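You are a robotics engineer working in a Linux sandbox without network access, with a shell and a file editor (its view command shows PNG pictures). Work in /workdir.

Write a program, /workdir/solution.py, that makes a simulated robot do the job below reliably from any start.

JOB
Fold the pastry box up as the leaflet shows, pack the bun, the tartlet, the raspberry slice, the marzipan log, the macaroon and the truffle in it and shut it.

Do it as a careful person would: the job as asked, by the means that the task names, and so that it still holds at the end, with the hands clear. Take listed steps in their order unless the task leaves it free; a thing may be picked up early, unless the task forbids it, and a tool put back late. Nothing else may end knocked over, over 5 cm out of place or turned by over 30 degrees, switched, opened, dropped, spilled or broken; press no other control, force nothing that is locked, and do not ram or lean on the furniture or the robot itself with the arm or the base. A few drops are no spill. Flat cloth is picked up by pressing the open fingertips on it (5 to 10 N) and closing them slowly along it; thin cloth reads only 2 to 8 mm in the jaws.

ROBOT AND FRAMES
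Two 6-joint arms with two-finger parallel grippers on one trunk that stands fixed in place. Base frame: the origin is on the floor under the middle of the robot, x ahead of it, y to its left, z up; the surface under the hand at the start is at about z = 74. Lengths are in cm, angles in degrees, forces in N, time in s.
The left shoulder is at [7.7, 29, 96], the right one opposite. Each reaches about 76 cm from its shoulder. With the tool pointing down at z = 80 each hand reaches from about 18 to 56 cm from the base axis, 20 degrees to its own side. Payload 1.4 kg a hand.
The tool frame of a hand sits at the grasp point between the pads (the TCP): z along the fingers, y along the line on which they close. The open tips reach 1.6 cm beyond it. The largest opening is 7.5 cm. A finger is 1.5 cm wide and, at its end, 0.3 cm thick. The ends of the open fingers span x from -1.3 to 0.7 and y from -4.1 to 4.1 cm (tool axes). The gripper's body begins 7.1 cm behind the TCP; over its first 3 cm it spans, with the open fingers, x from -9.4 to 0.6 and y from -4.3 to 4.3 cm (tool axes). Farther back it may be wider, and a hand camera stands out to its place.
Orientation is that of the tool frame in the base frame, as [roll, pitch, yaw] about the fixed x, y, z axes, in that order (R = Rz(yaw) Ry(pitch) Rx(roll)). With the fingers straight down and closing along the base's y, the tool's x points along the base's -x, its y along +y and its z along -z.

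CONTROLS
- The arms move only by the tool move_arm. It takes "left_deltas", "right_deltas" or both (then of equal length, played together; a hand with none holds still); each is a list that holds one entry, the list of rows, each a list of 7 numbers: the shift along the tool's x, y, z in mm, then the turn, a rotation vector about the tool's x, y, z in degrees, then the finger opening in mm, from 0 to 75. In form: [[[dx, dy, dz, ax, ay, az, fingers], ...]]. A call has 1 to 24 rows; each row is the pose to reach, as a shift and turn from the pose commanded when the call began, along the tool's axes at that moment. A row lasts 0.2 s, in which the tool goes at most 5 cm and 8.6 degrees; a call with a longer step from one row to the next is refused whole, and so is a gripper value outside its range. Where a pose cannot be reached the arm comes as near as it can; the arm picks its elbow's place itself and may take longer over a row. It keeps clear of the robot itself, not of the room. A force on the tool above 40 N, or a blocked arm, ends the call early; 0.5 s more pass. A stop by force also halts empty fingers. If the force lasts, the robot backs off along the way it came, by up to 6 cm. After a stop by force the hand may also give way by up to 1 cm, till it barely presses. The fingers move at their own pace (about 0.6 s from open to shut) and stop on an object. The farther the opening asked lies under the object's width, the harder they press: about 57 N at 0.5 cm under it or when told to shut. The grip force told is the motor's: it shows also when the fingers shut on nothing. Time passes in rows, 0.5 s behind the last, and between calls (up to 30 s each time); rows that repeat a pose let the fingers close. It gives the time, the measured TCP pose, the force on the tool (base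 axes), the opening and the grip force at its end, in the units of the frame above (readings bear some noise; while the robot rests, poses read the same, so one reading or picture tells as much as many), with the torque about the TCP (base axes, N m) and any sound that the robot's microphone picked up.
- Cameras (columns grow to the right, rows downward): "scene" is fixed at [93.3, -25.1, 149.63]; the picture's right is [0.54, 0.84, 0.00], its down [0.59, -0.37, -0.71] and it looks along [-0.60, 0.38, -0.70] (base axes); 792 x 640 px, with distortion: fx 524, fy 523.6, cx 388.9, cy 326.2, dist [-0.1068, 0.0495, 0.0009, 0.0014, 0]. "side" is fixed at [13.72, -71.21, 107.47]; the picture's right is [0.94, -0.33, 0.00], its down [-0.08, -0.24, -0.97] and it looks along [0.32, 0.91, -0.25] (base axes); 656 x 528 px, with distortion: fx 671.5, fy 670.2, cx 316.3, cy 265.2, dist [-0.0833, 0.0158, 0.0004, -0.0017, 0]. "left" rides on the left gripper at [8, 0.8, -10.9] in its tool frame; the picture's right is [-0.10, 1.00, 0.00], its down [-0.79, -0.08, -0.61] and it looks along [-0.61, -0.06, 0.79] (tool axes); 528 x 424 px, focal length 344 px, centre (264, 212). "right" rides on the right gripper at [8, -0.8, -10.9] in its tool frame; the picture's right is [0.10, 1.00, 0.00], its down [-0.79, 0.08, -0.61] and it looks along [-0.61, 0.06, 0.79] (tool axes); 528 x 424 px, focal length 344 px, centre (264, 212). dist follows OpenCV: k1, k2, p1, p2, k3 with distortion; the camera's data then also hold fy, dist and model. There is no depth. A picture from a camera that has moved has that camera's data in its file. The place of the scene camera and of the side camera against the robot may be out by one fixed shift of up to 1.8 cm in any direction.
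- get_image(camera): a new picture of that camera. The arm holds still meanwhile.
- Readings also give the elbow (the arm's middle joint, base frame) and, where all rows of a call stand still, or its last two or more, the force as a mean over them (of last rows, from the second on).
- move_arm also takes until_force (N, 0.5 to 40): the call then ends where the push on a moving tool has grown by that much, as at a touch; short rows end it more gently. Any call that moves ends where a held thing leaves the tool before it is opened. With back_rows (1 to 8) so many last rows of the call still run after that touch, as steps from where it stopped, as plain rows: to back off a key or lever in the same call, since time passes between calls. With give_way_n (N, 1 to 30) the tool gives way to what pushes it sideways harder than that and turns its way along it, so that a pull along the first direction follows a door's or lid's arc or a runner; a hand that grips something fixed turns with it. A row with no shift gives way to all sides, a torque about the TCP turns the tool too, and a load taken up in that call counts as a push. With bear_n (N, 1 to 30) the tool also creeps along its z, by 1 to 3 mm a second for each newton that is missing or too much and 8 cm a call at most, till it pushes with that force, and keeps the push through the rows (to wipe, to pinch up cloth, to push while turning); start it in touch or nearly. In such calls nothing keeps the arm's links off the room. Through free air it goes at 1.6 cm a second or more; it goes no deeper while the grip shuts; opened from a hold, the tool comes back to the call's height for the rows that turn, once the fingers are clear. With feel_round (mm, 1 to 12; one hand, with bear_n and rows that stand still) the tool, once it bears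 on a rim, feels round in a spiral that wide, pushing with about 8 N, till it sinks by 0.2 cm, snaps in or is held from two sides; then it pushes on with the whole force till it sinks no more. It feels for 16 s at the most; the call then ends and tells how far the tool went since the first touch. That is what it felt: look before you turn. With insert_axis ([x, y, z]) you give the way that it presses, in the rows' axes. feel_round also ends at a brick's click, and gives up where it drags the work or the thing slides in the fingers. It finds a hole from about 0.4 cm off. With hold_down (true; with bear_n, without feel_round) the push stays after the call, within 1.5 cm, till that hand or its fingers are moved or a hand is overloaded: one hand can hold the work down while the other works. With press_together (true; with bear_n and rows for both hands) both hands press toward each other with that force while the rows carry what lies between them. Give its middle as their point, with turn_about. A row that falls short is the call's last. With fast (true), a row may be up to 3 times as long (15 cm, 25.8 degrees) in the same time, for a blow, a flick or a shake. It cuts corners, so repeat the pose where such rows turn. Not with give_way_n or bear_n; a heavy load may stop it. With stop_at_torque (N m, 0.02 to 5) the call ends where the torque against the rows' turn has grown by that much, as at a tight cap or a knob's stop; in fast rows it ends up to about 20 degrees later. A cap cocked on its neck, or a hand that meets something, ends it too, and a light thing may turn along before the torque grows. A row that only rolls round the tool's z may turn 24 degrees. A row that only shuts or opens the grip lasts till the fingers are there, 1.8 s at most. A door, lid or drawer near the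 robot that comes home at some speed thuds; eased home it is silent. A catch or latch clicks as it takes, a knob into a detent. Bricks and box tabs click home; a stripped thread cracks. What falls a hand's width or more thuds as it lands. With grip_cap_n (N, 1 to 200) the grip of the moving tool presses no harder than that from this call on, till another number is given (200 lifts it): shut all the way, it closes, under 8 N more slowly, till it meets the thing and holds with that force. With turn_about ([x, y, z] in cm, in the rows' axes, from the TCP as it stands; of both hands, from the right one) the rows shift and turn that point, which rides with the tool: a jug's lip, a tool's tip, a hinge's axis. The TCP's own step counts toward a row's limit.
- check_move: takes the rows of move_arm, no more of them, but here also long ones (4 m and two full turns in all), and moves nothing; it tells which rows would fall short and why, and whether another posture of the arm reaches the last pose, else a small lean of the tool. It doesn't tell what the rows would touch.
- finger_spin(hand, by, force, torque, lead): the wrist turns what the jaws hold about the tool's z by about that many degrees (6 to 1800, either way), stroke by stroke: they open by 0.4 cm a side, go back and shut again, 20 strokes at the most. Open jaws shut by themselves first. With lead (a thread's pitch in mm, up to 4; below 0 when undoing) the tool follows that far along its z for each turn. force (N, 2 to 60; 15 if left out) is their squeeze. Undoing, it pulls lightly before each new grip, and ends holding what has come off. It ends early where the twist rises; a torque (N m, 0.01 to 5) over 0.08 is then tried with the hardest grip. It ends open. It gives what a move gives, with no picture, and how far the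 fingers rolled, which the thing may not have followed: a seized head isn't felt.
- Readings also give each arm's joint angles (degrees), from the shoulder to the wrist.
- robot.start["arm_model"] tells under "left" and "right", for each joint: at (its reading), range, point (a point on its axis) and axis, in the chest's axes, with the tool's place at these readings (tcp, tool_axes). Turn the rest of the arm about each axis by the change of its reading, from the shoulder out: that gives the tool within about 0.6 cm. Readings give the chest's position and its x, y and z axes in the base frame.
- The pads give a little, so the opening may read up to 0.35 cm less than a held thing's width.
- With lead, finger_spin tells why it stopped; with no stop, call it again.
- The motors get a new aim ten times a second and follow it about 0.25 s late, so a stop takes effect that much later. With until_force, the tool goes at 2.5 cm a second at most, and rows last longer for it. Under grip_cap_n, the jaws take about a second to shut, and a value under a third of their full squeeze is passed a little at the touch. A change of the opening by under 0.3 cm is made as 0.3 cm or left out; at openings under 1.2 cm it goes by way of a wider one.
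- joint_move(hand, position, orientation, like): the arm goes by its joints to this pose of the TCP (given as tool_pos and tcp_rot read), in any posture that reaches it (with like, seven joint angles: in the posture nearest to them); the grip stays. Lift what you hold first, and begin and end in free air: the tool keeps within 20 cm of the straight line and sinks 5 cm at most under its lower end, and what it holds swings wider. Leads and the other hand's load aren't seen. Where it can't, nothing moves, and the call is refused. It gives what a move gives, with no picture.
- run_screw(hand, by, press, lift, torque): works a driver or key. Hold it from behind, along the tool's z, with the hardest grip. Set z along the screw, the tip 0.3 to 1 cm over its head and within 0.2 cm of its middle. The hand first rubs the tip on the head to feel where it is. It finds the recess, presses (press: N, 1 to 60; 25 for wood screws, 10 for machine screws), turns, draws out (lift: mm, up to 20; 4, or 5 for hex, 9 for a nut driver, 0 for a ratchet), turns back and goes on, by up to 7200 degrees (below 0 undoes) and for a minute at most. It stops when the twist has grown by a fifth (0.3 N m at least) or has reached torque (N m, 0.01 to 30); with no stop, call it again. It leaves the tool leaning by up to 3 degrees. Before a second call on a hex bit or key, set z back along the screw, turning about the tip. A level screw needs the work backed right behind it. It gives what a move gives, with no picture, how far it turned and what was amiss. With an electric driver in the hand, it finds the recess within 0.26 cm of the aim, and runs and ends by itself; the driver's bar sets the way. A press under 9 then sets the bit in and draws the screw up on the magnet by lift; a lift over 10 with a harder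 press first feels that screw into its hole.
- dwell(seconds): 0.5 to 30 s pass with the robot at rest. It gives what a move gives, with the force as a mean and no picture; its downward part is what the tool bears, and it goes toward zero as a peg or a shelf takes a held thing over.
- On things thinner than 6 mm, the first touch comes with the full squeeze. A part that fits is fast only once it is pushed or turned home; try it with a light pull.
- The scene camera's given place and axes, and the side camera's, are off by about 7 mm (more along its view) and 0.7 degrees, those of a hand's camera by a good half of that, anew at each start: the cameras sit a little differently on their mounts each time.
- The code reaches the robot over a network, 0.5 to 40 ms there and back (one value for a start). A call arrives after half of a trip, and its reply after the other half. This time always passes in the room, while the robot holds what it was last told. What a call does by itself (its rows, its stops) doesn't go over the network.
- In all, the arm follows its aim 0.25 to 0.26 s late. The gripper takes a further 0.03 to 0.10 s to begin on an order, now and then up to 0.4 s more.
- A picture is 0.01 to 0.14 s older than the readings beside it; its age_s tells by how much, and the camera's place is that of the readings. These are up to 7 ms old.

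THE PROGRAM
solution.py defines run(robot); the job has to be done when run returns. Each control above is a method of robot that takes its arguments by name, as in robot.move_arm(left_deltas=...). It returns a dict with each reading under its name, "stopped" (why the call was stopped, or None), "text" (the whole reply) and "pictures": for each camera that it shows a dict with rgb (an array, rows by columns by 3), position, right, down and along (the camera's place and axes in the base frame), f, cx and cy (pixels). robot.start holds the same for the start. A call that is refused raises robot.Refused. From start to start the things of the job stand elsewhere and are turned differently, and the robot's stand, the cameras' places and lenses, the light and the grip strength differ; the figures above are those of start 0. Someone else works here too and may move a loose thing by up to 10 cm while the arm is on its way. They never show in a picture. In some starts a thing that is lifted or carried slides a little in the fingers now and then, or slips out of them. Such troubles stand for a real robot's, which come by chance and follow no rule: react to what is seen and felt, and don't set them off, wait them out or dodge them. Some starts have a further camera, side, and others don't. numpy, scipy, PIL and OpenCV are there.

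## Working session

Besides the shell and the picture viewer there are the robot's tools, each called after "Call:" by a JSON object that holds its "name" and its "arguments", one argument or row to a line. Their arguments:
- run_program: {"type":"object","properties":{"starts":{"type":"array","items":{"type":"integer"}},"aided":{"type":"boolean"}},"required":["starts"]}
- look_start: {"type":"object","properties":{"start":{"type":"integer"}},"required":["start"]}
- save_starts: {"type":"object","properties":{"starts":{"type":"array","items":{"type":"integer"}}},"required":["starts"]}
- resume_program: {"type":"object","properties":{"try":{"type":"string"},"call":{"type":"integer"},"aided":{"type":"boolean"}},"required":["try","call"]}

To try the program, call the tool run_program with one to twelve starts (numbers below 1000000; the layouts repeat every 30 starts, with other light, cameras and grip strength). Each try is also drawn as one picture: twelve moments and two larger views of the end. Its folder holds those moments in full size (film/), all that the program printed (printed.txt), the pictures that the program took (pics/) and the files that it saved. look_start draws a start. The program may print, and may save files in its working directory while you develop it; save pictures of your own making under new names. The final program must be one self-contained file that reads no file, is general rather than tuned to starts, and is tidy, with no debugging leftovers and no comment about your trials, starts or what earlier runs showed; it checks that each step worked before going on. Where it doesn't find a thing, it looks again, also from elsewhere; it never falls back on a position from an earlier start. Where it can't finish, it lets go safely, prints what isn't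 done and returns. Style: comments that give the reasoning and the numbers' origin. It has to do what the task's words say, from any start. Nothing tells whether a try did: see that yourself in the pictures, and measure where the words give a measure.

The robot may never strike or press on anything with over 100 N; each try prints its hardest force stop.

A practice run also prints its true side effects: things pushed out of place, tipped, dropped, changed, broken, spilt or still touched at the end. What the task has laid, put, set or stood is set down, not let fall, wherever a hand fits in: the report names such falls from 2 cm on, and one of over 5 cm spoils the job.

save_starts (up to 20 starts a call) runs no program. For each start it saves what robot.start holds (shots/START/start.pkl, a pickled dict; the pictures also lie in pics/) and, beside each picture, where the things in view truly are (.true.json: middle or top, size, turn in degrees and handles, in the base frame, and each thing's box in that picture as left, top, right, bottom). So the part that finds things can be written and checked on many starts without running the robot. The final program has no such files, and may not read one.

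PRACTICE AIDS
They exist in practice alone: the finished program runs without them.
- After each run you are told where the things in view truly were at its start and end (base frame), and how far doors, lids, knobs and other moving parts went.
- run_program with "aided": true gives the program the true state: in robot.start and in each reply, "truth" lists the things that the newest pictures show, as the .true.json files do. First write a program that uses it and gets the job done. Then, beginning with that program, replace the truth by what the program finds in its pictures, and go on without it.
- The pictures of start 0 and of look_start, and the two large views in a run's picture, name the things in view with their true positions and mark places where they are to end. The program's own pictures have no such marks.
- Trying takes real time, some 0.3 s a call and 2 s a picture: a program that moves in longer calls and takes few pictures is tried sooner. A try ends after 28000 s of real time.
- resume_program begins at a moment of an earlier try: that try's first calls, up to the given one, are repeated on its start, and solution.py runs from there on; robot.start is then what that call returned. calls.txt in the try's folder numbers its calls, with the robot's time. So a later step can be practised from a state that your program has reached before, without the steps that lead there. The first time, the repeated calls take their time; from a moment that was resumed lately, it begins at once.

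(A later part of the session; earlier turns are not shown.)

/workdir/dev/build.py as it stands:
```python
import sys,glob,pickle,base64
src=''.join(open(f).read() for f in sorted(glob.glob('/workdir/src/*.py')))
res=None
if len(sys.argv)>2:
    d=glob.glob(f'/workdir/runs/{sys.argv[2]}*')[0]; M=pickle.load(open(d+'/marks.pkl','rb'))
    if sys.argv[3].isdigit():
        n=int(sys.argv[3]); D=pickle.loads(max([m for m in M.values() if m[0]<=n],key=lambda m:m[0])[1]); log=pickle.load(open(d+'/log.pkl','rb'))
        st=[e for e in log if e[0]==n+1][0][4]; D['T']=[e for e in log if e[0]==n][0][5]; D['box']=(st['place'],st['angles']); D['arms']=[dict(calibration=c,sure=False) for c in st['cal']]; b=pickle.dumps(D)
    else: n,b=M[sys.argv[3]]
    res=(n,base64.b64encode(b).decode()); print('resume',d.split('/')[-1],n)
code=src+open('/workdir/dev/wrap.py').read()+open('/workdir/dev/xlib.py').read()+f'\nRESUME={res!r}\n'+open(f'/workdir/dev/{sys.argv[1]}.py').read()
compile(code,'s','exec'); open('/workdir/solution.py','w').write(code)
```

```bash
cd /workdir && cat src/70_job.py src/20_model.py
```

```text
# ----------------------------------------------------------------------------------------- the job

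def sweep(name, top=102):
    return [{name: angle} for angle in range(0, top, 3)]


SIDES = "left side", "right side"
HOOKS = [{"wall top": angle, "inner wall": 0} for angle in range(0, 100, 3)]
LOCKED = {"front wall": 90, "wall top": 90, "inner wall": 90}
FRONTS = [LOCKED] + [{"front wall": front, "wall top": top, "inner wall": inner} for front in range(0, 90, 5)
                     for top, inner in ((45, 0), (53, 0), (61, 0), (68, 2), (68, 10), (68, 20), (68, 30), (68, 40), (68, 50))]
SHUT = {"back wall": 88, "lid": 91}
LIDS = [SHUT] + [{"back wall": back, "lid": lid} for back in range(0, 80, 4) for lid in range(0, min(back + 9, 66), 4)]


class Job(Body):
    def __init__(self, robot):
        super().__init__(robot)
        self.box = self.mount = self.ground = None
        self.checked = False         # whether a look has just overruled a doubtful picture

    # ------------------------------------------------------------------------------------ moving

    def hook(self):
        return self.box.angles["wall top"] + self.box.angles["inner wall"]

    def lid(self):
        return self.box.angles["back wall"] + self.box.angles["lid"]

    def height(self):
        """How high the hands travel."""
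        return max(11, self.box.marks()[:, 2].max() + 5) if self.box else 11

    def fits(self, arm, step, spare=3):
        return arm.margin(*self.box.step(step)[:2]) > spare

    def act(self, arm, steps, pace=0.7, **options):
        self.move(arm, [self.box.step(step) for step in steps], pace, **options)

    def park(self, arm, aside=40):
        """Up and off to the arm's own side, out of the other's way."""
        out = turn(UP, aside if arm is self.left else -aside) @ X
        goal = Step(arm.foot + 24 * out, pointing_down(np.cross(UP, out)), 0)
        if np.linalg.norm(arm.pose()[0] - goal.tip) > 3:
            self.travel(arm, goal, self.height(), grip_cap_n=FREE_GRIP)

    def approach(self, arm, step):
        """To a pose near the box, with a last picture on the way: it tells whether the box is still
        there, and takes out what the calibration leaves in this posture."""
        self.travel(arm, self.box.step(hovering(step)), self.height(), grip_cap_n=FREE_GRIP)
        fit = fit_box([self.view(arm)], self.box, blurs=(5, 3.5, 2.5, 2, 1.5), roam=0.25)
        if fit.support > 0.55 and np.linalg.norm((fit.box.place - self.box.place)[:2]) < 0.8:
            self.box = fit.box
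        elif fit.count > 50 and not self.checked:
            before = self.box.place
            self.look()
            self.checked = np.linalg.norm((self.box.place - before)[:2]) < 1
            if not self.checked:
                raise Trouble("the box has been moved")
            return self.approach(arm, step)
        self.checked = False
        self.act(arm, [step], 0.6)
        self.settle(arm, self.box.step(step))

    def retreat(self):
        """Lets go of whatever the hands hold, and draws them back the way they point."""
        for arm in (self.right, self.left):
            for _ in range(3):
                tip, R = arm.pose()
                if tip[2] > TABLE + self.height() - 2:
                    break
                opening = min(arm.opening + 2, 7.5) if arm.opening > 0.08 else 0
                back = tip - 5 * R[:, 2]
                with suppress(Trouble):
                    self.move(arm, [Step(tip + 0.3 * UP, R, opening)] * 4 + [Step(back, R, opening), Step(back + 3 * UP, R, opening)],
                              0.4, grip_cap_n=FREE_GRIP)
                    break

    def until(self, done, attempt, guesses, what, tries=6):
        """Makes attempts, with a look after each, until the pictures show that it is done."""
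        for _ in range(tries):
            if done():
                return
            try:
                attempt()
            except Trouble:
                self.retreat()
            self.look(*guesses)
        if not done():
            raise GiveUp(what)

    # ----------------------------------------------------------------------------------- looking

    def view(self, arm=None):
        """A new picture from that hand's camera, or else from the scene camera."""
        camera = arm.side if arm else "scene"
        picture = self.robot.get_image(camera=camera)["pictures"][camera]
        return View(picture, arm, [a for a in (self.left, self.right) if a is not arm], self.mount)

    def survey(self, target, shunned=()):
        """Two pictures of the target from the left hand, as far apart as may be along both axes of the
        box, so that no edge moves along both lines of sight."""
        arm, marks, poses = self.left, self.box.point(self.box.marks()[::4]), []
        for azimuth, lean, distance in grid(np.arange(0, 360, 15), (-10, 0, 14), (33, 40)):
            step = sighting(arm, target, azimuth, lean, distance)
            hand = hand_points(arm, step)
            if (arm.margin(step.tip, step.R) > 4 and np.linalg.norm(hand[:, None] - marks, axis=2).min() > 5
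                    and self.ground.room_for(np.zeros((1, 3)), hand - TABLE * UP)[0] > 4
                    and all(np.linalg.norm(step.tip - view.tip) > 6 for view in shunned)):
                poses.append((step, unit(target - step.tip - step.R @ arm.camera_place) @ self.box.R * (33 / distance) ** 0.5))
        if not poses:
            return []
        ways = np.array([way for _, way in poses])
        apart = np.prod(abs(ways[:, None] - ways)[..., :2], -1)
        pair = [poses[k][0] for k in np.unravel_index(apart.argmax(), apart.shape)]
        views = []
        for step in sorted(pair, key=lambda step: abs(arm.joints_for(step.tip, step.R)[0] - arm.joints).max()):
            with suppress(Trouble):
                self.travel(arm, step, self.height(), grip_cap_n=FREE_GRIP)
            views.append(self.view(arm))
        return views

    def look(self, *guesses):
        """Finds the box's place, and for each list of guesses the angles of the creases that it names."""
        creases = [name for group in guesses for name in group[0]]
        spot = np.mean([crease_of(name)[0] for name in creases or ["base"]], 0) * 0.6 + 2 * UP
        with suppress(Trouble):
            self.park(self.right)
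        views, box = [], self.box
        for attempt in range(4):
            views = views[-2:] + self.survey(box.point(spot), views)
            fit = fit_box(views, box, unknown=creases)
            if fit.support < 0.65:
                fit = max(fit, find_box(views, box, 6, 18, 0.7, creases), key=merit)
            if fit.support > 0.5:
                box = fit.box
                for group in guesses:
                    box = best_guess(views, box, group)
                fit = fit_box(views, box, creases, blurs=(4, 3, 2, 1.5, 1.5), roam=0.5)
                self.last = fit
                if fit.support > 0.55 and fit.doubt[:2].max() < 0.3:
                    self.box = fit.box
                    return
            if attempt % 2 == 0 and fit.support <= 0.5:   # it may have been moved far: ask the scene camera
                with suppress(Trouble):
                    self.park(self.left)
                box = self.box = find_box([self.view()], box, 15, 60, 1.2, creases, play=(0.01, 0.01)).box
                views = []
        raise GiveUp("the box can't be made out")

    def calibrate(self, arm, doubt):
        """Each round reads the pictures anew from where the last one put the camera.  Tells whether they agree."""
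        views, box, misfits = [], self.box.copy(), np.zeros(0)
        for step in calibration_steps(arm, box):
            with suppress(Trouble):
                self.travel(arm, step, self.height())
            views.append(self.view(arm))
        for _ in range(3):
            sights = [(view, sight_of_box(view, box)) for view in views]
            sights = [(view, fit) for view, fit in sights if fit.support > 0.7 and fit.count > 60]
            if len(sights) < 3:
                break
            arm.calibration, box.place, misfits = solve_calibration(arm, sights, self.box.place, doubt)
            for view in views:
                view.eye, view.axes = arm.camera(view.joints)
        if (misfits < 2.5).sum() < max(6, len(misfits) - 1):
            arm.calibration = np.zeros(15)
            return False
        self.box = box
        return True

    def get_bearings(self):
        """Finds the blank, calibrates the left arm and the scene camera on it, and maps the table."""
        views = [View(self.robot.start["pictures"]["scene"], None, (self.left, self.right))]
        for aside in (40, 15, 30, 0):
            self.park(self.right, aside)
            views.append(self.view())
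            first = find_box(views[-1:], Box((40, 17, 0)), 30, 180, 1.5, play=(0.01, 0.01))
            self.box = first.box.copy()
            calibrated = first.support > 0.45 and self.calibrate(self.left, [1.5] * 3)
            self.park(self.left)
            self.park(self.right, -15)
            views.append(self.view())
            again = fit_box(views[-1:], first.box, play=(0.01, 0.01))
            if calibrated and again.support > 0.45 and np.linalg.norm((again.box.place - first.box.place)[:2]) < 1:
                break
        else:
            raise GiveUp("the blank can't be made out")
        fit = sight_of_box(views[-1], self.box)
        self.mount = fit.eye, fit.axes
        for view in views:
            view.eye, view.axes = self.mount
        self.ground = Ground(views, self.box)
        self.park(self.right)

    # ----------------------------------------------------------------------------------- sliding

    def make_room(self, *needs):
        """Slides the box to where it suits the needs, unless it does already.  Gives the way for each."""
        for moves_left in range(3, -1, -1):
            worth, ways = comfort(self.ground, self.box, self.box.place[None], needs)
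            walls = [(hinge._replace(point=tuple(hinge.point + along * Y)), min(self.box.angles[name], 90)) for name in SIDES
                     for hinge in hinges(name) for along in (0, -4, 4) if self.box.angles[name] > 45]
            if worth[0] > 0.55 or not walls or not moves_left:
                break
            grips = [hinge.gripping(angle, 0, 2.5) for hinge, angle in walls]
            best, grip, path = plan_slide(self.ground, self.box, self.left, grips, needs)
            if best < worth[0] + 0.25:
                break
            self.slide(*walls[grip], path)
        return [way[0] for way in ways]

    def slide(self, hinge, angle, path):
        """Takes the box by a side wall and slides it along the path."""
        arm, at = self.left, lambda opening, depth=2.5: hinge.gripping(angle, opening, depth)
        self.park(self.right)
        self.approach(arm, at(3, 6.5))
        self.act(arm, [at(3)] + [at(0)] * 4, 0.5)
        if arm.opening < 0.08:
            raise Trouble("the fingers missed the side wall")
        self.move(arm, [Box(place).step(at(0)) for place in path])
        self.box.place = path[-1]
        self.settle(arm, self.box.step(at(0)))
        self.act(arm, [at(3)] * 3 + [at(3, 8)])
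        self.look()

    # ------------------------------------------------------------------------------- the folds

    def flap_need(self, name, stage, top=134):
        """The poses for a flap that is still flat (stage 0), raised a little (1) or standing (2)."""
        length, top = FLAPS[name][2], 118 if "wing" in name or name == "wall top" else top
        poses = [lambda h: pinch_poses(h, length), lambda h: overfold_poses(h, length, top), lambda h: flatten_poses(h, length)]
        return Need(self.left, {hinge: sum((p(hinge) for p in poses[stage:3 if "wing" in name else 2]), []) for hinge in hinges(name)})

    def fold_flap(self, name, least):
        """Folds a flap till it rests at `least` or more."""
        length, angle = FLAPS[name][2], lambda: self.box.angles[name]

        def attempt():
            stage = 0 if angle() < 17 else 2 if angle() > 62 and "wing" in name else 1
            hinge, = self.make_room(self.flap_need(name, stage, min(least / 0.62 + 12, 134)))
            if stage == 0:
                pinch_up(self, hinge, length, angle())
            elif stage == 1:
                overfold(self, hinge, length, angle(), 141)
            else:
                flatten(self, hinge, length, angle())

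        self.until(lambda: angle() >= least, attempt, [sweep(name)], f"the {name} isn't folded", 9)

    def fold_sides(self):
        """The side that is easier where the blank lies comes first: it is the handle to slide it by."""
        ease = lambda name: comfort(self.ground, self.box, self.box.place[None], [self.flap_need(name, 0, 95)])[0][0]
        first, second = sorted(SIDES, key=ease, reverse=True)
        self.fold_flap(first, 50)
        for name in (second, first):
            self.fold_flap(name, 76)

    def calibrate_right(self):
        self.make_room(hold_need(self.right, -16.5, -45), *(ear_need(self.left, name) for name in EARS))
        for _ in range(3):
            self.park(self.left)
            if self.calibrate(self.right, [0.01] * 3):
                return
            self.look()
        raise GiveUp("the right hand can't make out the box")

    def fold_ears(self):
        unfolded = lambda: [name for name in EARS if self.box.angles[name] < (85 if "back" in name else 68)]

        def attempt():
            names = unfolded()
            hold, *flips = self.make_room(hold_need(self.right, -16.5, -45), *(ear_need(self.left, name) for name in names))
            self.park(self.left)
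            hold_down(self, self.right, hold)
            for name, flip in zip(names, flips):
                fold_ear(self, name, flip)
            let_go(self, self.right, hold)

        self.until(lambda: not unfolded(), attempt, [sweep(name, 112) for name in EARS], "the ears aren't folded in", 5)

    def crease_hook(self):
        def attempt():
            if self.hook() < 6:
                hinge, = self.make_room(self.flap_need("wall top", 0))
                pinch_up(self, hinge, 5.37, self.hook(), slack=0.1)       # the inner tip stays off the wall top
            elif self.box.angles["wall top"] < 32:
                hold, way = self.make_room(hold_need(self.left, -11.5, 24), scoop_need(self.right))
                self.park(self.right)
                hold_down(self, self.left, hold)
                scoop_hook(self, way)
                self.park(self.right)
                let_go(self, self.left, hold)
            else:
                hinge, = self.make_room(self.flap_need("wall top", 1))
                overfold(self, hinge, 5.37, self.hook(), 118, least=2.2)

        self.until(lambda: self.hook() > 54, attempt, [HOOKS], "the inner wall isn't creased", 10)

    def fold_front(self):
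        angles = lambda: self.box.angles

        def attempt():
            hold, way = self.make_room(hold_need(self.left, 2, 28), front_need(self.right))
            self.park(self.right)
            hold_down(self, self.left, hold)
            front = angles()["front wall"]
            (lift_front if front < 17 else raise_front if front < 40 else lock_front)(self, way)
            self.park(self.right)
            let_go(self, self.left, hold)

        self.until(lambda: angles()["front wall"] > 80 and self.hook() > 165, attempt, [FRONTS], "the front wall isn't locked", 9)
        self.box.angles.update(LOCKED, **dict.fromkeys(("left side", "right side", "left front ear", "right front ear"), 90))

    def fold_back(self):
        def attempt():
            flip, skew, hold, _ = self.make_room(*lid_needs(self))
            self.park(self.left)
            hold_down(self, self.right, hold)
            if self.lid() < 13:
                lift_lid(self, flip)
            else:
                raise_back(self, skew)
            let_go(self, self.right, hold)

        self.until(lambda: self.lid() > 40, attempt, [LIDS], "the back wall isn't folded")

    def shut(self):
        def attempt():
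            _, skew, _, way = self.make_room(*lid_needs(self))
            self.park(self.left)
            shut_lid(self, skew, way)

        self.until(lambda: self.lid() > 172, attempt, [LIDS], "the box isn't shut", 5)


# ----------------------------------------------------------------------------------------- the box

# The blank as measured in the hand cameras' pictures.  Its frame lies in the middle of the base,
# halfway through the 0.3 cm card, with y toward the lid.
HALF_CARD = 0.15
Panel = namedtuple("Panel", "parent crease outward outline")


def mirrored(points):
    return [(-x, y) for x, y in points[::-1]]


def symmetric(*points):
    return list(points) + mirrored(points)


PANELS = {
    "base": Panel(None, (0, 0), (0, 1), symmetric((9.15, -8.15), (9.15, 8.15))),
    "front wall": Panel("base", (0, -8.15), (0, -1), symmetric((9.27, -12.96), (9.27, -8.15))),
    "wall top": Panel("front wall", (0, -12.96), (0, -1), symmetric((8.85, -13.64), (8.85, -12.96))),
    "inner wall": Panel("wall top", (0, -13.64), (0, -1), symmetric((8.6, -18.33), (8.85, -13.64))),
    "back wall": Panel("base", (0, 8.15), (0, 1), symmetric((9.15, 8.15), (9.15, 12.95))),
    "lid": Panel("back wall", (0, 12.95), (0, 1), symmetric((8.67, 12.95), (8.67, 28.3))),
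    "lid flap": Panel("lid", (0, 28.3), (0, 1), symmetric((8.15, 28.3), (7.07, 32.27))),
}
for _name, _sign, _flip in (("right", 1, list), ("left", -1, mirrored)):
    PANELS[_name + " side"] = Panel("base", (9.15 * _sign, 0), (_sign, 0), _flip(
        [(9.15, -7.82), (13.95, -7.82), (13.95, 7.82), (9.15, 7.82)]))
    PANELS[_name + " front ear"] = Panel(_name + " side", (11.6 * _sign, -7.82), (0, -1), _flip(
        [(9.45, -7.82), (9.45, -13.82), (12.8, -13.82), (13.77, -11.8), (13.77, -7.82)]))
    PANELS[_name + " back ear"] = Panel(_name + " side", (11.6 * _sign, 7.82), (0, 1), _flip(
        [(13.77, 7.82), (13.77, 11.3), (12.8, 13.32), (9.45, 13.32), (9.45, 7.82)]))
    PANELS[_name + " lid wing"] = Panel("lid", (8.67 * _sign, 21.9), (_sign, 0), _flip(
        [(8.67, 13.6), (9.5, 13.75), (10.4, 14.5), (11.65, 15.95), (12.63, 17.9), (12.63, 25.95), (8.67, 27.65)]))
NAMES = list(PANELS)
CUT, CREASE, SLOT = range(3)


def crease_of(name):
    """A point on a panel's crease, the direction into the panel and the axis that folds it up."""
    point, outward = (np.array([*v, 0.0]) for v in PANELS[name][1:3])
    return point, outward, np.cross(outward, UP)


def carried_by(names):
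    """These panels and all that hang on them."""
    carried = set(names)
    for name in NAMES:
        if PANELS[name].parent in carried:
            carried.add(name)
    return carried


def placements(angles):
    """Each panel's turn and shift from where it lies in the flat blank."""
    placed = {"base": (np.eye(3), np.zeros(3))}
    for name in NAMES[1:]:
        point, _, axis = crease_of(name)
        R, (parent_R, parent_t) = turn(axis, angles[name]), placed[PANELS[name].parent]
        placed[name] = parent_R @ R, parent_t + parent_R @ (point - R @ point)
    return tuple(np.array([placed[name][k] for name in NAMES]) for k in (0, 1))


def make_marks(spacing=0.6):
    """Points along all that shows as a line: cut edges, creases and the two slots."""
    def on_crease(name, q):
        point, outward, axis = (v[:2] for v in crease_of(name))
        along = np.array(PANELS[name].outline) @ axis
        return abs((q - point) @ outward) < 1e-6 and along.min() <= q @ axis <= along.max()

    lines = [(0, SLOT, (x - 1.6, -7.53), (x + 1.6, -7.53)) for x in (-5, 5)]
    for index, (name, panel) in enumerate(PANELS.items()):
        for a, b in zip(panel.outline, panel.outline[1:] + panel.outline[:1]):
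            middle = np.add(a, b) / 2
            if panel.parent and on_crease(name, middle):
                if name not in ("wall top", "inner wall"):    # these two blur into one broad line
                    lines.append((index, CREASE, a, b))
            elif not any(PANELS[other].parent == name and on_crease(other, middle) for other in NAMES):
                lines.append((index, CUT, a, b))
    rows = []
    for index, kind, a, b in lines:
        a, b = np.array([*a, 0.0]), np.array([*b, 0.0])
        count = int(np.linalg.norm(b - a) / spacing)
        rows += [[index, kind, *(a + (b - a) * (k + 0.5) / count), *unit(b - a)] for k in range(count)]
    rows = np.array(rows)
    return rows[:, 0].astype(int), rows[:, 1].astype(int), rows[:, 2:5], rows[:, 5:8]


def half_planes(outline):
    corners = np.array(outline)
    sides = np.roll(corners, -1, 0) - corners
    normals = np.c_[sides[:, 1], -sides[:, 0]] / np.linalg.norm(sides, axis=1)[:, None]
    return normals, (normals * corners).sum(1)


MARK_PANEL, MARK_KIND, MARK_POINT, MARK_ALONG = make_marks()
BOUNDS = [half_planes(panel.outline) for panel in PANELS.values()]


def ray_hits(eye, points, turns, shifts):
    """At what share of the way from the eye to each point each panel is met (inf where it isn't)."""
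    shares = np.full((len(NAMES), len(points)), np.inf)
    for index, (normals, limits) in enumerate(BOUNDS):
        start, ways = (eye - shifts[index]) @ turns[index], (points - eye) @ turns[index]
        share = -start[2] / np.where(abs(ways[:, 2]) < 1e-9, 1e-9, ways[:, 2])
        inside = ((start[:2] + share[:, None] * ways[:, :2]) @ normals.T - limits).max(1) < 0.05
        shares[index] = np.where(inside & (share > 0), share, np.inf)
    return shares


class Box:
    """Where the box is believed to be (x, y, yaw) and how far each crease is folded."""

    def __init__(self, place, angles=None):
        self.place = np.array(place, float)
        self.angles = dict(angles or dict.fromkeys(NAMES, 0.0))

    def copy(self):
        return Box(self.place, self.angles)

    @property
    def R(self):
        return turn(UP, self.place[2])

    @property
    def origin(self):
        return np.array([*self.place[:2], TABLE + HALF_CARD])

    def point(self, local):
        return self.origin + np.asarray(local, float) @ self.R.T

    def step(self, step):
        """A step given in the box's frame, in the base frame."""
        turned = lambda v: None if v is None else self.R @ v
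        return Step(self.point(step.tip), self.R @ step.R, step.opening, turned(step.force),
                    None if step.at is None else self.point(step.at), turned(step.moment))

    def marks(self, points=MARK_POINT, panels=MARK_PANEL):
        """Points of the flat blank, where the folds have taken them (in the box's frame)."""
        turns, shifts = placements(self.angles)
        return np.einsum("nij,nj->ni", turns[panels], points) + shifts[panels]
```

```bash
cd /workdir && cat dev/xlib.py dev/wrap.py dev/x3.py && python dev/build.py x3
```

```text
# tracing of the real program
def _trace(owner,name,after=None,before=None):
    f=owner[name] if isinstance(owner,dict) else getattr(owner,name)
    def g(*a,**k):
        if before: before(*a,**k)
        try: out=f(*a,**k)
        except Trouble as e:
            if before: say('>> Trouble in',name,str(e)[:110])
            raise
        if after: after(out,*a,**k)
        return out
    if isinstance(owner,dict): owner[name]=g
    else: setattr(owner,name,g)
def _short(a): return ' '.join((f'H{x.point[0]:.0f},{x.point[1]:.0f}f{x.flip}' if isinstance(x,Hinge) else f'{x:.0f}' if isinstance(x,float) else x.side if isinstance(x,Arm) else str(x)) for x in a)
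for _n in('pinch_up','overfold','flatten','fold_ear','hold_down','scoop_hook','lift_front','raise_front','lock_front','lift_lid','raise_back','shut_lid'):
    _trace(globals(),_n,before=lambda job,*a,_n=_n,**k: say('>>',job.robot.n,_n,_short(a)))
def _looked(out,job,*g):
    r=job.robot; names=[n for x in g for n in x[0]]; f=job.last
    if 'pastry box' not in r.T: return say('>>',r.n,'look',job.box.place,*[f'{SHORT[n]}={job.box.angles[n]:.0f}' for n in names],f's{f.support:.2f}')
    b=r.box(); e=job.box.place-b.place; e[2]=wrap(e[2])
    say('>>',r.n,'look @%.1f,%.1f,%.0f err %.1f,%.1f,%.1f'%(*job.box.place,*e),*[f'{SHORT[n]}={job.box.angles[n]:.0f}/{b.angles[n]:.0f}' for n in NAMES[1:] if n in names or abs(job.box.angles[n]-b.angles[n])>6],f's{f.support:.2f}')
    if TRUE_ANGLES: job.box.angles.update({n:b.angles[n] for n in names})
_trace(Job,'look',after=_looked)
_trace(Job,'slide',before=lambda job,h,a,path: say('>>',job.robot.n,'slide',_short([h]),path[-1].round(0),len(path)))
_trace(globals(),'plan_slide',after=lambda out,*a: say('>> plan %.2f'%out[0]))
_trace(globals(),'comfort',after=lambda out,g,b,p,n: len(p)==1 and out[0][0]<.55 and say('>> comfort %.2f'%out[0][0]))
_trace(Job,'calibrate',after=lambda out,job,arm,d: say('>>',job.robot.n,'cal',arm.side,out,arm.calibration[:9].round(1)))
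_trace(globals(),'solve_calibration',after=lambda out,arm,s,*a: say('>> mis',out[2].round(1)))
_trace(Job,'approach',before=lambda *a: None)
def _bear(out,job):
    r=job.robot
    if 'pastry box' in r.T: r.offset=job.box.place-r.box().place; r.offset[2]=wrap(r.offset[2])
    say('>> bearings',job.box.place,r.offset,'edge',job.ground.edge)
_trace(Job,'get_bearings',after=_bear)
TRUE_ANGLES=False
STAGES=dict(bearings=lambda j:j.get_bearings(),sides=lambda j:j.fold_sides(),rcal=lambda j:j.calibrate_right(),ears=lambda j:j.fold_ears(),hook=lambda j:j.crease_hook(),front=lambda j:j.fold_front(),
  wings=lambda j:[j.fold_flap(n,86) for n in('left lid wing','right lid wing')],flap=lambda j:j.fold_flap('lid flap',74),back=lambda j:j.fold_back(),shut=lambda j:j.shut())
def stages(job,a,b):
    k=list(STAGES)
    for n in k[k.index(a):k.index(b)+1]: STAGES[n](job); job.robot.mark(n)

# ================= dev only =================
import zlib, pickle, base64, time, traceback
np.set_printoptions(precision=2, suppress=True, linewidth=200)
_out=open('out.txt','w')
def say(*a):
    _out.write(' '.join(str(x) for x in a)+'\n'); _out.flush()
SHORT={'front wall':'F','wall top':'T','inner wall':'I','back wall':'B','lid':'L','lid flap':'LF','right side':'rS','left side':'lS','right front ear':'rFE','left front ear':'lFE','right back ear':'rBE','left back ear':'lBE','right lid wing':'rW','left lid wing':'lW'}
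class Logged:
    def __init__(s,robot,n0=0):
        s.r=robot; s.start=robot.start; s.Refused=robot.Refused; s.n=n0; s.log=[]; s.T={}; s.shown={}; s.job=None; s.marks={}; s.offset=np.zeros(3); s.verbose=True; s.sides=['left']; s.see(robot.start)
    def see(s,rep):
        t=rep.get('truth') or []
        for x in (t if isinstance(t,list) else t['things']): s.T[x['name']]=x
    def __getattr__(s,name):
        def call(**k):
            rep=getattr(s.r,name)(**k); s.n+=1; s.see(rep); j=s.job
            st=None if j is None or getattr(j,'box',None) is None else dict(place=j.box.place.copy(),angles=dict(j.box.angles),cal=[j.left.calibration.copy(),j.right.calibration.copy()])
            s.log.append((s.n,name,k,dict(rep),st,dict(s.T)))
            if name=='move_arm': s.sides=[h for h in('left','right') if h+'_deltas' in k]
            if name not in('get_image','check_move'):
                odd=[l for l in rep['text'].split('\n') if l and not l.startswith(('t:','left_','right_','chest','left joints allow','right joints allow','stops so far'))]
                if odd: say('   NOTE',s.n,' | '.join(odd)[:170])
                if s.verbose and j is not None and getattr(j,'box',None) is not None:
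                    pass
                    for h in getattr(s,'sides',['left']):
                        arm=getattr(j,h); arm.read(rep); s.line(arm,rep)
            return rep
        return call
    def box(s):
        t=s.T['pastry box']; b=Box(np.r_[t['centre'][:2],t['yaw']]+s.offset)
        for n in NAMES[1:]: b.angles[n]=s.T.get('pastry box '+n,{}).get('now',0.)
        return b
    def line(s,arm,rep):
        b=s.box() if 'pastry box' in s.T else s.job.box; tip,R=arm.pose(); p=(tip-b.origin)@b.R; ch=[]
        if 'pastry box' in s.T:
            for n in NAMES[1:]:
                if abs(b.angles[n]-s.shown.get(n,0))>.7: ch.append(f'{SHORT[n]}={b.angles[n]:.0f}'); s.shown[n]=b.angles[n]
            t=s.T['pastry box']; pl=np.r_[b.place,t['tilt']]
            if np.abs(pl-s.shown.get('pl',0)).max()>.25: ch.append('@%.1f,%.1f,%.1f t%.0f'%tuple(pl)); s.shown['pl']=pl
        z=b.R.T@R[:,2]; f=b.R.T@np.array(rep.get(arm.side+'_mean force',arm.force))
        say(f"{s.n} {arm.side[0]} {p[0]:.1f},{p[1]:.1f},{p[2]:.2f} z{np.degrees(np.arcsin(z[0])):.0f},{np.degrees(np.arcsin(z[1])):.0f} o{arm.opening:.2f} g{arm.grip:.0f} f{f[0]:.0f},{f[1]:.0f},{f[2]:.0f}",*ch)
    def mark(s,name):
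        j=s.job; say('== MARK',name,s.n)
        s.marks[name]=(s.n,pickle.dumps(dict(T=s.T,offset=s.offset,arms=[{k:getattr(a,k) for k in('calibration','aim','aim_opening','sure')} for a in(j.left,j.right)],box=(j.box.place,j.box.angles),extra=dict(mount=j.mount,ground=zlib.compress(pickle.dumps(j.ground.__dict__)),pastries=getattr(j,'pastries',None) and {k:tuple(v) for k,v in j.pastries.items()}))))
def run(robot):
    r=Logged(robot,RESUME[0] if RESUME else 0); job=(Job if 'Job' in globals() else Body)(r); r.job=job
    if RESUME:
        d=pickle.loads(base64.b64decode(RESUME[1])); r.T={**d['T'],**r.T}; r.offset=d.get('offset',np.zeros(3))
        for a,x in zip((job.left,job.right),d['arms']): a.__dict__.update(x)
        job.box=Box(*d['box']); job.mount=d['extra']['mount']; job.ground=Ground.__new__(Ground); job.ground.__dict__.update(pickle.loads(zlib.decompress(d['extra']['ground'])))
        r.marks['resumed']=(RESUME[0],base64.b64decode(RESUME[1]))
    try: main(job)
    except GiveUp as e: say('!! GiveUp',e)
    except Exception: say('!!'+traceback.format_exc()[-900:])
    finally: say('END',r.n,r.log[-1][3].get('t') if r.log else 0); pickle.dump(r.log,open('log.pkl','wb')); pickle.dump(r.marks,open('marks.pkl','wb'))
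TRUE_ANGLES=True
def main(job): stages(job,'bearings','shut')
```

Call:
{"name": "run_program", "arguments": {
  "starts": [14,26,7,22],
  "aided": true
}}

```text
start 14: the program ran to its end; ended at 326 s after 152 calls; force stops 0; side effects: none; picture: runs/065_start14/film.png
truly, at the start (base frame, cm): pastry box middle [41.2, 24.9, 74.1], turned -86.0 degrees; bun middle [27.3, 1.1, 75.8], turned 9.0 degrees; pastry box inside top [41.3, 24.9, 74.3], turned -86.0 degrees; tartlet middle [36.8, 2.6, 75.6], turned 9.0 degrees; raspberry slice middle [28.6, -7.3, 75.7], turned 9.0 degrees; marzipan log middle [38.1, -5.8, 75.9], turned 9.0 degrees; macaroon middle [29.8, -15.7, 75.9], turned 9.0 degrees; truffle middle [39.3, -14.3, 75.9], turned 9.0 degrees; pastry board middle [33.3, -6.6, 74.4], turned 9.0 degrees; pastry box front wall middle [30.6, 24.1, 74.1], turned to -0.0 degrees (shut 90.0, open 0.0); pastry box wall top middle [27.9, 23.9, 74.1], turned to -0.0 degrees (shut 90.0, open 0.0); pastry box right front ear middle [31.3, 12.5, 74.1], turned to -0.0 degrees (shut 90.0, open 0.0); pastry box right side middle [42.0, 13.3, 74.1], turned to 0.0 degrees (shut 90.0, open 0.0); pastry box inner wall middle [25.2, 23.7, 74.1], turned to 0.0 degrees (shut 90.0, open 0.0); pastry box left front ear middle [29.6, 35.6, 74.1], turned to -0.0 degrees (shut 90.0, open 0.0); pastry box left side middle [40.3, 36.4, 74.1], turned to 0.0 degrees (shut 90.0, open 0.0)
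truly, at the end (base frame, cm): pastry box middle [41.1, 25.0, 74.1], turned -86.0 degrees; bun middle [27.3, 1.1, 75.8], turned 9.0 degrees; pastry box inside top [41.3, 25.1, 74.3], turned -86.0 degrees; tartlet middle [36.8, 2.6, 75.6], turned 9.0 degrees; raspberry slice middle [28.6, -7.3, 75.7], turned 9.0 degrees; marzipan log middle [38.1, -5.8, 75.9], turned 9.0 degrees; macaroon middle [29.8, -15.7, 75.9], turned 9.0 degrees; truffle middle [39.3, -14.3, 75.9], turned 9.0 degrees; pastry box left side middle [40.3, 35.5, 76.1], turned to 55.5 degrees (shut 90.0, open 0.0); pastry box left back ear middle [50.8, 36.3, 76.1], turned to 0.1 degrees (shut 90.0, open 0.0); pastry box back wall middle [51.6, 25.8, 74.2], turned to 0.0 degrees (shut 90.0, open 0.0); pastry box left front ear middle [29.6, 34.8, 76.1], turned to 0.0 degrees (shut 90.0, open 0.0); pastry box front wall middle [30.5, 24.3, 74.2], turned to 0.1 degrees (shut 90.0, open 0.0); pastry box right side middle [41.9, 13.6, 74.9], turned to 19.0 degrees (shut 90.0, open 0.0); pastry box wall top middle [27.8, 24.1, 74.2], turned to -0.0 degrees (shut 90.0, open 0.0); pastry box right back ear middle [52.4, 14.4, 74.9], turned to 0.2 degrees (shut 90.0, open 0.0)
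truly, parts that move: pastry box front wall turns from 90 (shut) to 0 (open) degrees: -0 at the start, -0 to 0.1 on the way, 0.1 at the end; pastry box wall top turns from 90 (shut) to 0 (open) degrees: -0 at the start, -0 to -0 on the way, -0 at the end; pastry box right front ear turns from 90 (shut) to 0 (open) degrees: -0 at the start, -0 to -0 on the way, 0 at the end; pastry box right side turns from 90 (shut) to 0 (open) degrees: 0 at the start, 0 to 40.1 on the way, 19 at the end; pastry box inner wall turns from 90 (shut) to 0 (open) degrees: 0 at the start, 0 to 0 on the way, -0 at the end; pastry box left front ear turns from 90 (shut) to 0 (open) degrees: -0 at the start, -0 to -0 on the way, 0 at the end; pastry box left side turns from 90 (shut) to 0 (open) degrees: 0 at the start, 0 to 100.5 on the way, 55.5 at the end; pastry box back wall turns from 90 (shut) to 0 (open) degrees: -0 at the start, -0 to 0.1 on the way, 0 at the end

start 26: the program ran to its end; ended at 1061 s after 478 calls; force stops 9, the hardest at 40 N; side effects: none; picture: runs/065_start26/film.png
truly, at the start (base frame, cm): pastry box middle [46.3, 25.8, 74.1], turned 11.0 degrees; bun middle [34.9, -7.4, 75.8], turned 61.0 degrees; pastry box inside top [46.3, 25.9, 74.3], turned 11.0 degrees; tartlet middle [39.6, 1.0, 75.6], turned 61.0 degrees; raspberry slice middle [42.4, -11.5, 75.7], turned 61.0 degrees; marzipan log middle [47.0, -3.1, 75.9], turned 61.0 degrees; macaroon middle [49.8, -15.6, 75.9], turned 61.0 degrees; truffle middle [54.5, -7.2, 75.9], turned 61.0 degrees; pastry box left front ear middle [37.0, 13.0, 74.1], turned to -0.0 degrees (shut 90.0, open 0.0); pastry box left side middle [34.9, 23.6, 74.1], turned to 0.0 degrees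 (shut 90.0, open 0.0); pastry box front wall middle [48.3, 15.4, 74.1], turned to -0.0 degrees (shut 90.0, open 0.0); pastry box wall top middle [48.9, 12.7, 74.1], turned to -0.0 degrees (shut 90.0, open 0.0); pastry box left back ear middle [32.9, 33.9, 74.1], turned to 0.0 degrees (shut 90.0, open 0.0); pastry box inner wall middle [49.4, 10.1, 74.1], turned to -0.0 degrees (shut 90.0, open 0.0); pastry box back wall middle [44.3, 36.2, 74.1], turned to -0.0 degrees (shut 90.0, open 0.0); pastry board middle [44.7, -7.3, 74.4], turned 61.0 degrees
truly, at the end (base frame, cm): pastry box middle [38.3, 26.9, 74.2], turned -7.0 degrees; bun middle [35.0, -7.4, 75.8], turned 61.0 degrees; pastry box inside top [38.3, 27.0, 74.3], turned -7.0 degrees; tartlet middle [39.7, 1.0, 75.6], turned 61.0 degrees; raspberry slice middle [42.5, -11.5, 75.7], turned 61.0 degrees; marzipan log middle [47.1, -3.2, 75.9], turned 61.0 degrees; macaroon middle [49.9, -15.7, 75.9], turned 61.0 degrees; truffle middle [54.6, -7.3, 75.9], turned 61.0 degrees; pastry box right back ear middle [45.9, 33.8, 76.9], turned to 90.4 degrees (shut 90.0, open 0.0); pastry box left back ear middle [32.3, 35.4, 77.0], turned to 89.5 degrees (shut 90.0, open 0.0); pastry box right side middle [47.7, 25.8, 76.5], turned to 82.1 degrees (shut 90.0, open 0.0); pastry box left side middle [28.8, 28.0, 76.5], turned to 80.6 degrees (shut 90.0, open 0.0); pastry box right front ear middle [43.9, 17.6, 76.9], turned to 75.5 degrees (shut 90.0, open 0.0); pastry box back wall middle [39.5, 37.4, 74.2], turned to -0.0 degrees (shut 90.0, open 0.0); pastry box left front ear middle [30.6, 19.1, 77.0], turned to 75.6 degrees (shut 90.0, open 0.0); pastry box front wall middle [37.1, 16.4, 74.1], turned to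 0.0 degrees (shut 90.0, open 0.0)
truly, parts that move: pastry box left front ear turns from 90 (shut) to 0 (open) degrees: -0 at the start, -3.4 to 128.9 on the way, 75.6 at the end; pastry box left side turns from 90 (shut) to 0 (open) degrees: 0 at the start, 0 to 136.9 on the way, 80.6 at the end; pastry box front wall turns from 90 (shut) to 0 (open) degrees: -0 at the start, -1.7 to 0.7 on the way, 0 at the end; pastry box wall top turns from 90 (shut) to 0 (open) degrees: -0 at the start, -0.2 to 21.9 on the way, 7.5 at the end; pastry box left back ear turns from 90 (shut) to 0 (open) degrees: 0 at the start, -3.5 to 151.4 on the way, 89.5 at the end; pastry box inner wall turns from 90 (shut) to 0 (open) degrees: -0 at the start, -0 to 15.3 on the way, 2.5 at the end; pastry box back wall turns from 90 (shut) to 0 (open) degrees: -0 at the start, -0.6 to 0.4 on the way, -0 at the end; pastry box right side turns from 90 (shut) to 0 (open) degrees: 0 at the start, 0 to 138.7 on the way, 82.1 at the end

start 7: the program ran to its end; ended at 424 s after 167 calls; force stops 0; side effects: none; picture: runs/065_start7/film.png
truly, at the start (base frame, cm): pastry box middle [34.0, 19.3, 74.1], turned 24.0 degrees; bun middle [58.5, -15.4, 75.8], turned -63.0 degrees; pastry box inside top [33.9, 19.5, 74.3], turned 24.0 degrees; tartlet middle [62.8, -23.9, 75.6], turned -63.0 degrees; raspberry slice middle [50.9, -19.2, 75.7], turned -63.0 degrees; marzipan log middle [55.3, -27.8, 75.9], turned -63.0 degrees; macaroon middle [43.3, -23.1, 75.9], turned -63.0 degrees; truffle middle [47.7, -31.7, 75.9], turned -63.0 degrees; pastry box left front ear middle [27.8, 4.8, 74.1], turned to -0.0 degrees (shut 90.0, open 0.0); pastry box left side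 middle [23.4, 14.6, 74.1], turned to 0.0 degrees (shut 90.0, open 0.0); pastry box front wall middle [38.3, 9.7, 74.1], turned to -0.0 degrees (shut 90.0, open 0.0); pastry box wall top middle [39.4, 7.2, 74.1], turned to -0.0 degrees (shut 90.0, open 0.0); pastry box inner wall middle [40.5, 4.7, 74.1], turned to -0.0 degrees (shut 90.0, open 0.0); pastry box left back ear middle [19.2, 24.3, 74.1], turned to 0.0 degrees (shut 90.0, open 0.0); pastry box right front ear middle [48.9, 14.2, 74.1], turned to -0.0 degrees (shut 90.0, open 0.0); pastry box back wall middle [29.7, 29.0, 74.1], turned to -0.0 degrees (shut 90.0, open 0.0)
truly, at the end (base frame, cm): pastry box middle [34.4, 19.3, 74.1], turned 23.0 degrees; bun middle [58.5, -15.4, 75.8], turned -63.0 degrees; pastry box inside top [34.3, 19.4, 74.3], turned 23.0 degrees; tartlet middle [62.8, -23.9, 75.6], turned -63.0 degrees; raspberry slice middle [50.9, -19.2, 75.7], turned -63.0 degrees; marzipan log middle [55.3, -27.8, 75.9], turned -63.0 degrees; macaroon middle [43.3, -23.1, 75.9], turned -63.0 degrees; truffle middle [47.7, -31.7, 75.9], turned -63.0 degrees; pastry box back wall middle [30.2, 29.0, 74.2], turned to 0.0 degrees (shut 90.0, open 0.0); pastry box right back ear middle [39.9, 33.0, 76.1], turned to 0.1 degrees (shut 90.0, open 0.0); pastry box right side middle [44.0, 23.4, 76.2], turned to 56.4 degrees (shut 90.0, open 0.0); pastry box lid middle [26.3, 38.3, 74.2], turned to -0.0 degrees (shut 90.0, open 0.0); pastry box left back ear middle [19.6, 24.5, 74.2], turned to 0.0 degrees (shut 90.0, open 0.0); pastry box left side middle [23.7, 14.8, 74.2], turned to 1.2 degrees (shut 90.0, open 0.0); pastry box right lid wing middle [35.9, 42.7, 74.2], turned to 0.0 degrees (shut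 90.0, open 0.0); pastry box left lid wing middle [16.5, 34.4, 74.2], turned to 0.1 degrees (shut 90.0, open 0.0)
truly, parts that move: pastry box left front ear turns from 90 (shut) to 0 (open) degrees: -0 at the start, -0 to 0.1 on the way, 0.1 at the end; pastry box left side turns from 90 (shut) to 0 (open) degrees: 0 at the start, 0 to 1.2 on the way, 1.2 at the end; pastry box front wall turns from 90 (shut) to 0 (open) degrees: -0 at the start, -0 to 0.1 on the way, 0.1 at the end; pastry box wall top turns from 90 (shut) to 0 (open) degrees: -0 at the start, -0 to -0 on the way, -0 at the end; pastry box inner wall turns from 90 (shut) to 0 (open) degrees: -0 at the start, -0 to -0 on the way, -0 at the end; pastry box left back ear turns from 90 (shut) to 0 (open) degrees: 0 at the start, 0 to 0 on the way, 0 at the end; pastry box right front ear turns from 90 (shut) to 0 (open) degrees: -0 at the start, -0 to -0 on the way, 0 at the end; pastry box back wall turns from 90 (shut) to 0 (open) degrees: -0 at the start, -0 to 0.1 on the way, 0 at the end

start 22: the program ran to its end; ended at 2298 s after 962 calls; force stops 3, the hardest at 40 N; side effects: none; picture: runs/065_start22/film.png
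truly, at the start (base frame, cm): pastry box middle [40.8, 15.5, 74.1], turned -17.0 degrees; bun middle [51.7, -13.5, 75.8], turned -70.0 degrees; pastry box inside top [40.9, 15.7, 74.3], turned -17.0 degrees; tartlet middle [54.9, -22.6, 75.6], turned -70.0 degrees; raspberry slice middle [43.7, -16.4, 75.7], turned -70.0 degrees; marzipan log middle [46.9, -25.4, 75.9], turned -70.0 degrees; macaroon middle [35.7, -19.3, 75.9], turned -70.0 degrees; truffle middle [38.9, -28.3, 75.9], turned -70.0 degrees; pastry board middle [45.3, -20.9, 74.4], turned -70.0 degrees; pastry box left front ear middle [26.7, 8.5, 74.1], turned to -0.0 degrees (shut 90.0, open 0.0); pastry box wall top middle [37.0, 2.8, 74.1], turned to -0.0 degrees (shut 90.0, open 0.0); pastry box front wall middle [37.8, 5.4, 74.1], turned to -0.0 degrees (shut 90.0, open 0.0); pastry box inner wall middle [36.3, 0.2, 74.1], turned to -0.0 degrees (shut 90.0, open 0.0); pastry box left side middle [29.8, 18.8, 74.1], turned to 0.0 degrees (shut 90.0, open 0.0); pastry box right front ear middle [48.8, 1.9, 74.1], turned to -0.0 degrees (shut 90.0, open 0.0); pastry box left back ear middle [32.8, 28.9, 74.1], turned to 0.0 degrees (shut 90.0, open 0.0)
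truly, at the end (base frame, cm): pastry box middle [39.7, 27.8, 74.1], turned -6.0 degrees; bun middle [51.7, -13.5, 75.8], turned -70.0 degrees; pastry box inside top [39.7, 28.0, 74.3], turned -6.0 degrees; tartlet middle [54.9, -22.6, 75.6], turned -70.0 degrees; raspberry slice middle [43.7, -16.4, 75.7], turned -70.0 degrees; marzipan log middle [46.9, -25.4, 75.9], turned -70.0 degrees; macaroon middle [35.7, -19.3, 75.9], turned -70.0 degrees; truffle middle [38.9, -28.3, 75.9], turned -70.0 degrees; pastry box wall top middle [38.9, 20.0, 79.0], turned to 83.0 degrees (shut 90.0, open 0.0); pastry box front wall middle [38.8, 19.7, 76.6], turned to 89.4 degrees (shut 90.0, open 0.0); pastry box inner wall middle [38.9, 20.4, 76.7], turned to 96.1 degrees (shut 90.0, open 0.0); pastry box right front ear middle [45.1, 19.4, 76.6], turned to 89.6 degrees (shut 90.0, open 0.0); pastry box left front ear middle [32.6, 20.7, 76.6], turned to 89.6 degrees (shut 90.0, open 0.0); pastry box lid flap middle [40.5, 35.8, 91.5], turned to 67.7 degrees (shut 90.0, open 0.0); pastry box right side middle [48.8, 26.9, 76.6], turned to 88.8 degrees (shut 90.0, open 0.0); pastry box left side middle [30.5, 28.8, 76.6], turned to 88.9 degrees (shut 90.0, open 0.0)
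truly, parts that move: pastry box left front ear turns from 90 (shut) to 0 (open) degrees: -0 at the start, -3.8 to 128.9 on the way, 89.6 at the end; pastry box wall top turns from 90 (shut) to 0 (open) degrees: -0 at the start, -0.2 to 103.7 on the way, 83 at the end; pastry box front wall turns from 90 (shut) to 0 (open) degrees: -0 at the start, -1.9 to 95.1 on the way, 89.4 at the end; pastry box inner wall turns from 90 (shut) to 0 (open) degrees: -0 at the start, -0 to 108.3 on the way, 96.1 at the end; pastry box left side turns from 90 (shut) to 0 (open) degrees: 0 at the start, 0 to 137.2 on the way, 88.9 at the end; pastry box right front ear turns from 90 (shut) to 0 (open) degrees: -0 at the start, -1 to 128.8 on the way, 89.6 at the end; pastry box left back ear turns from 90 (shut) to 0 (open) degrees: 0 at the start, -3.9 to 151.4 on the way, 103.4 at the end; pastry box back wall turns from 90 (shut) to 0 (open) degrees: -0 at the start, -0.3 to 90.6 on the way, 13.2 at the end
```

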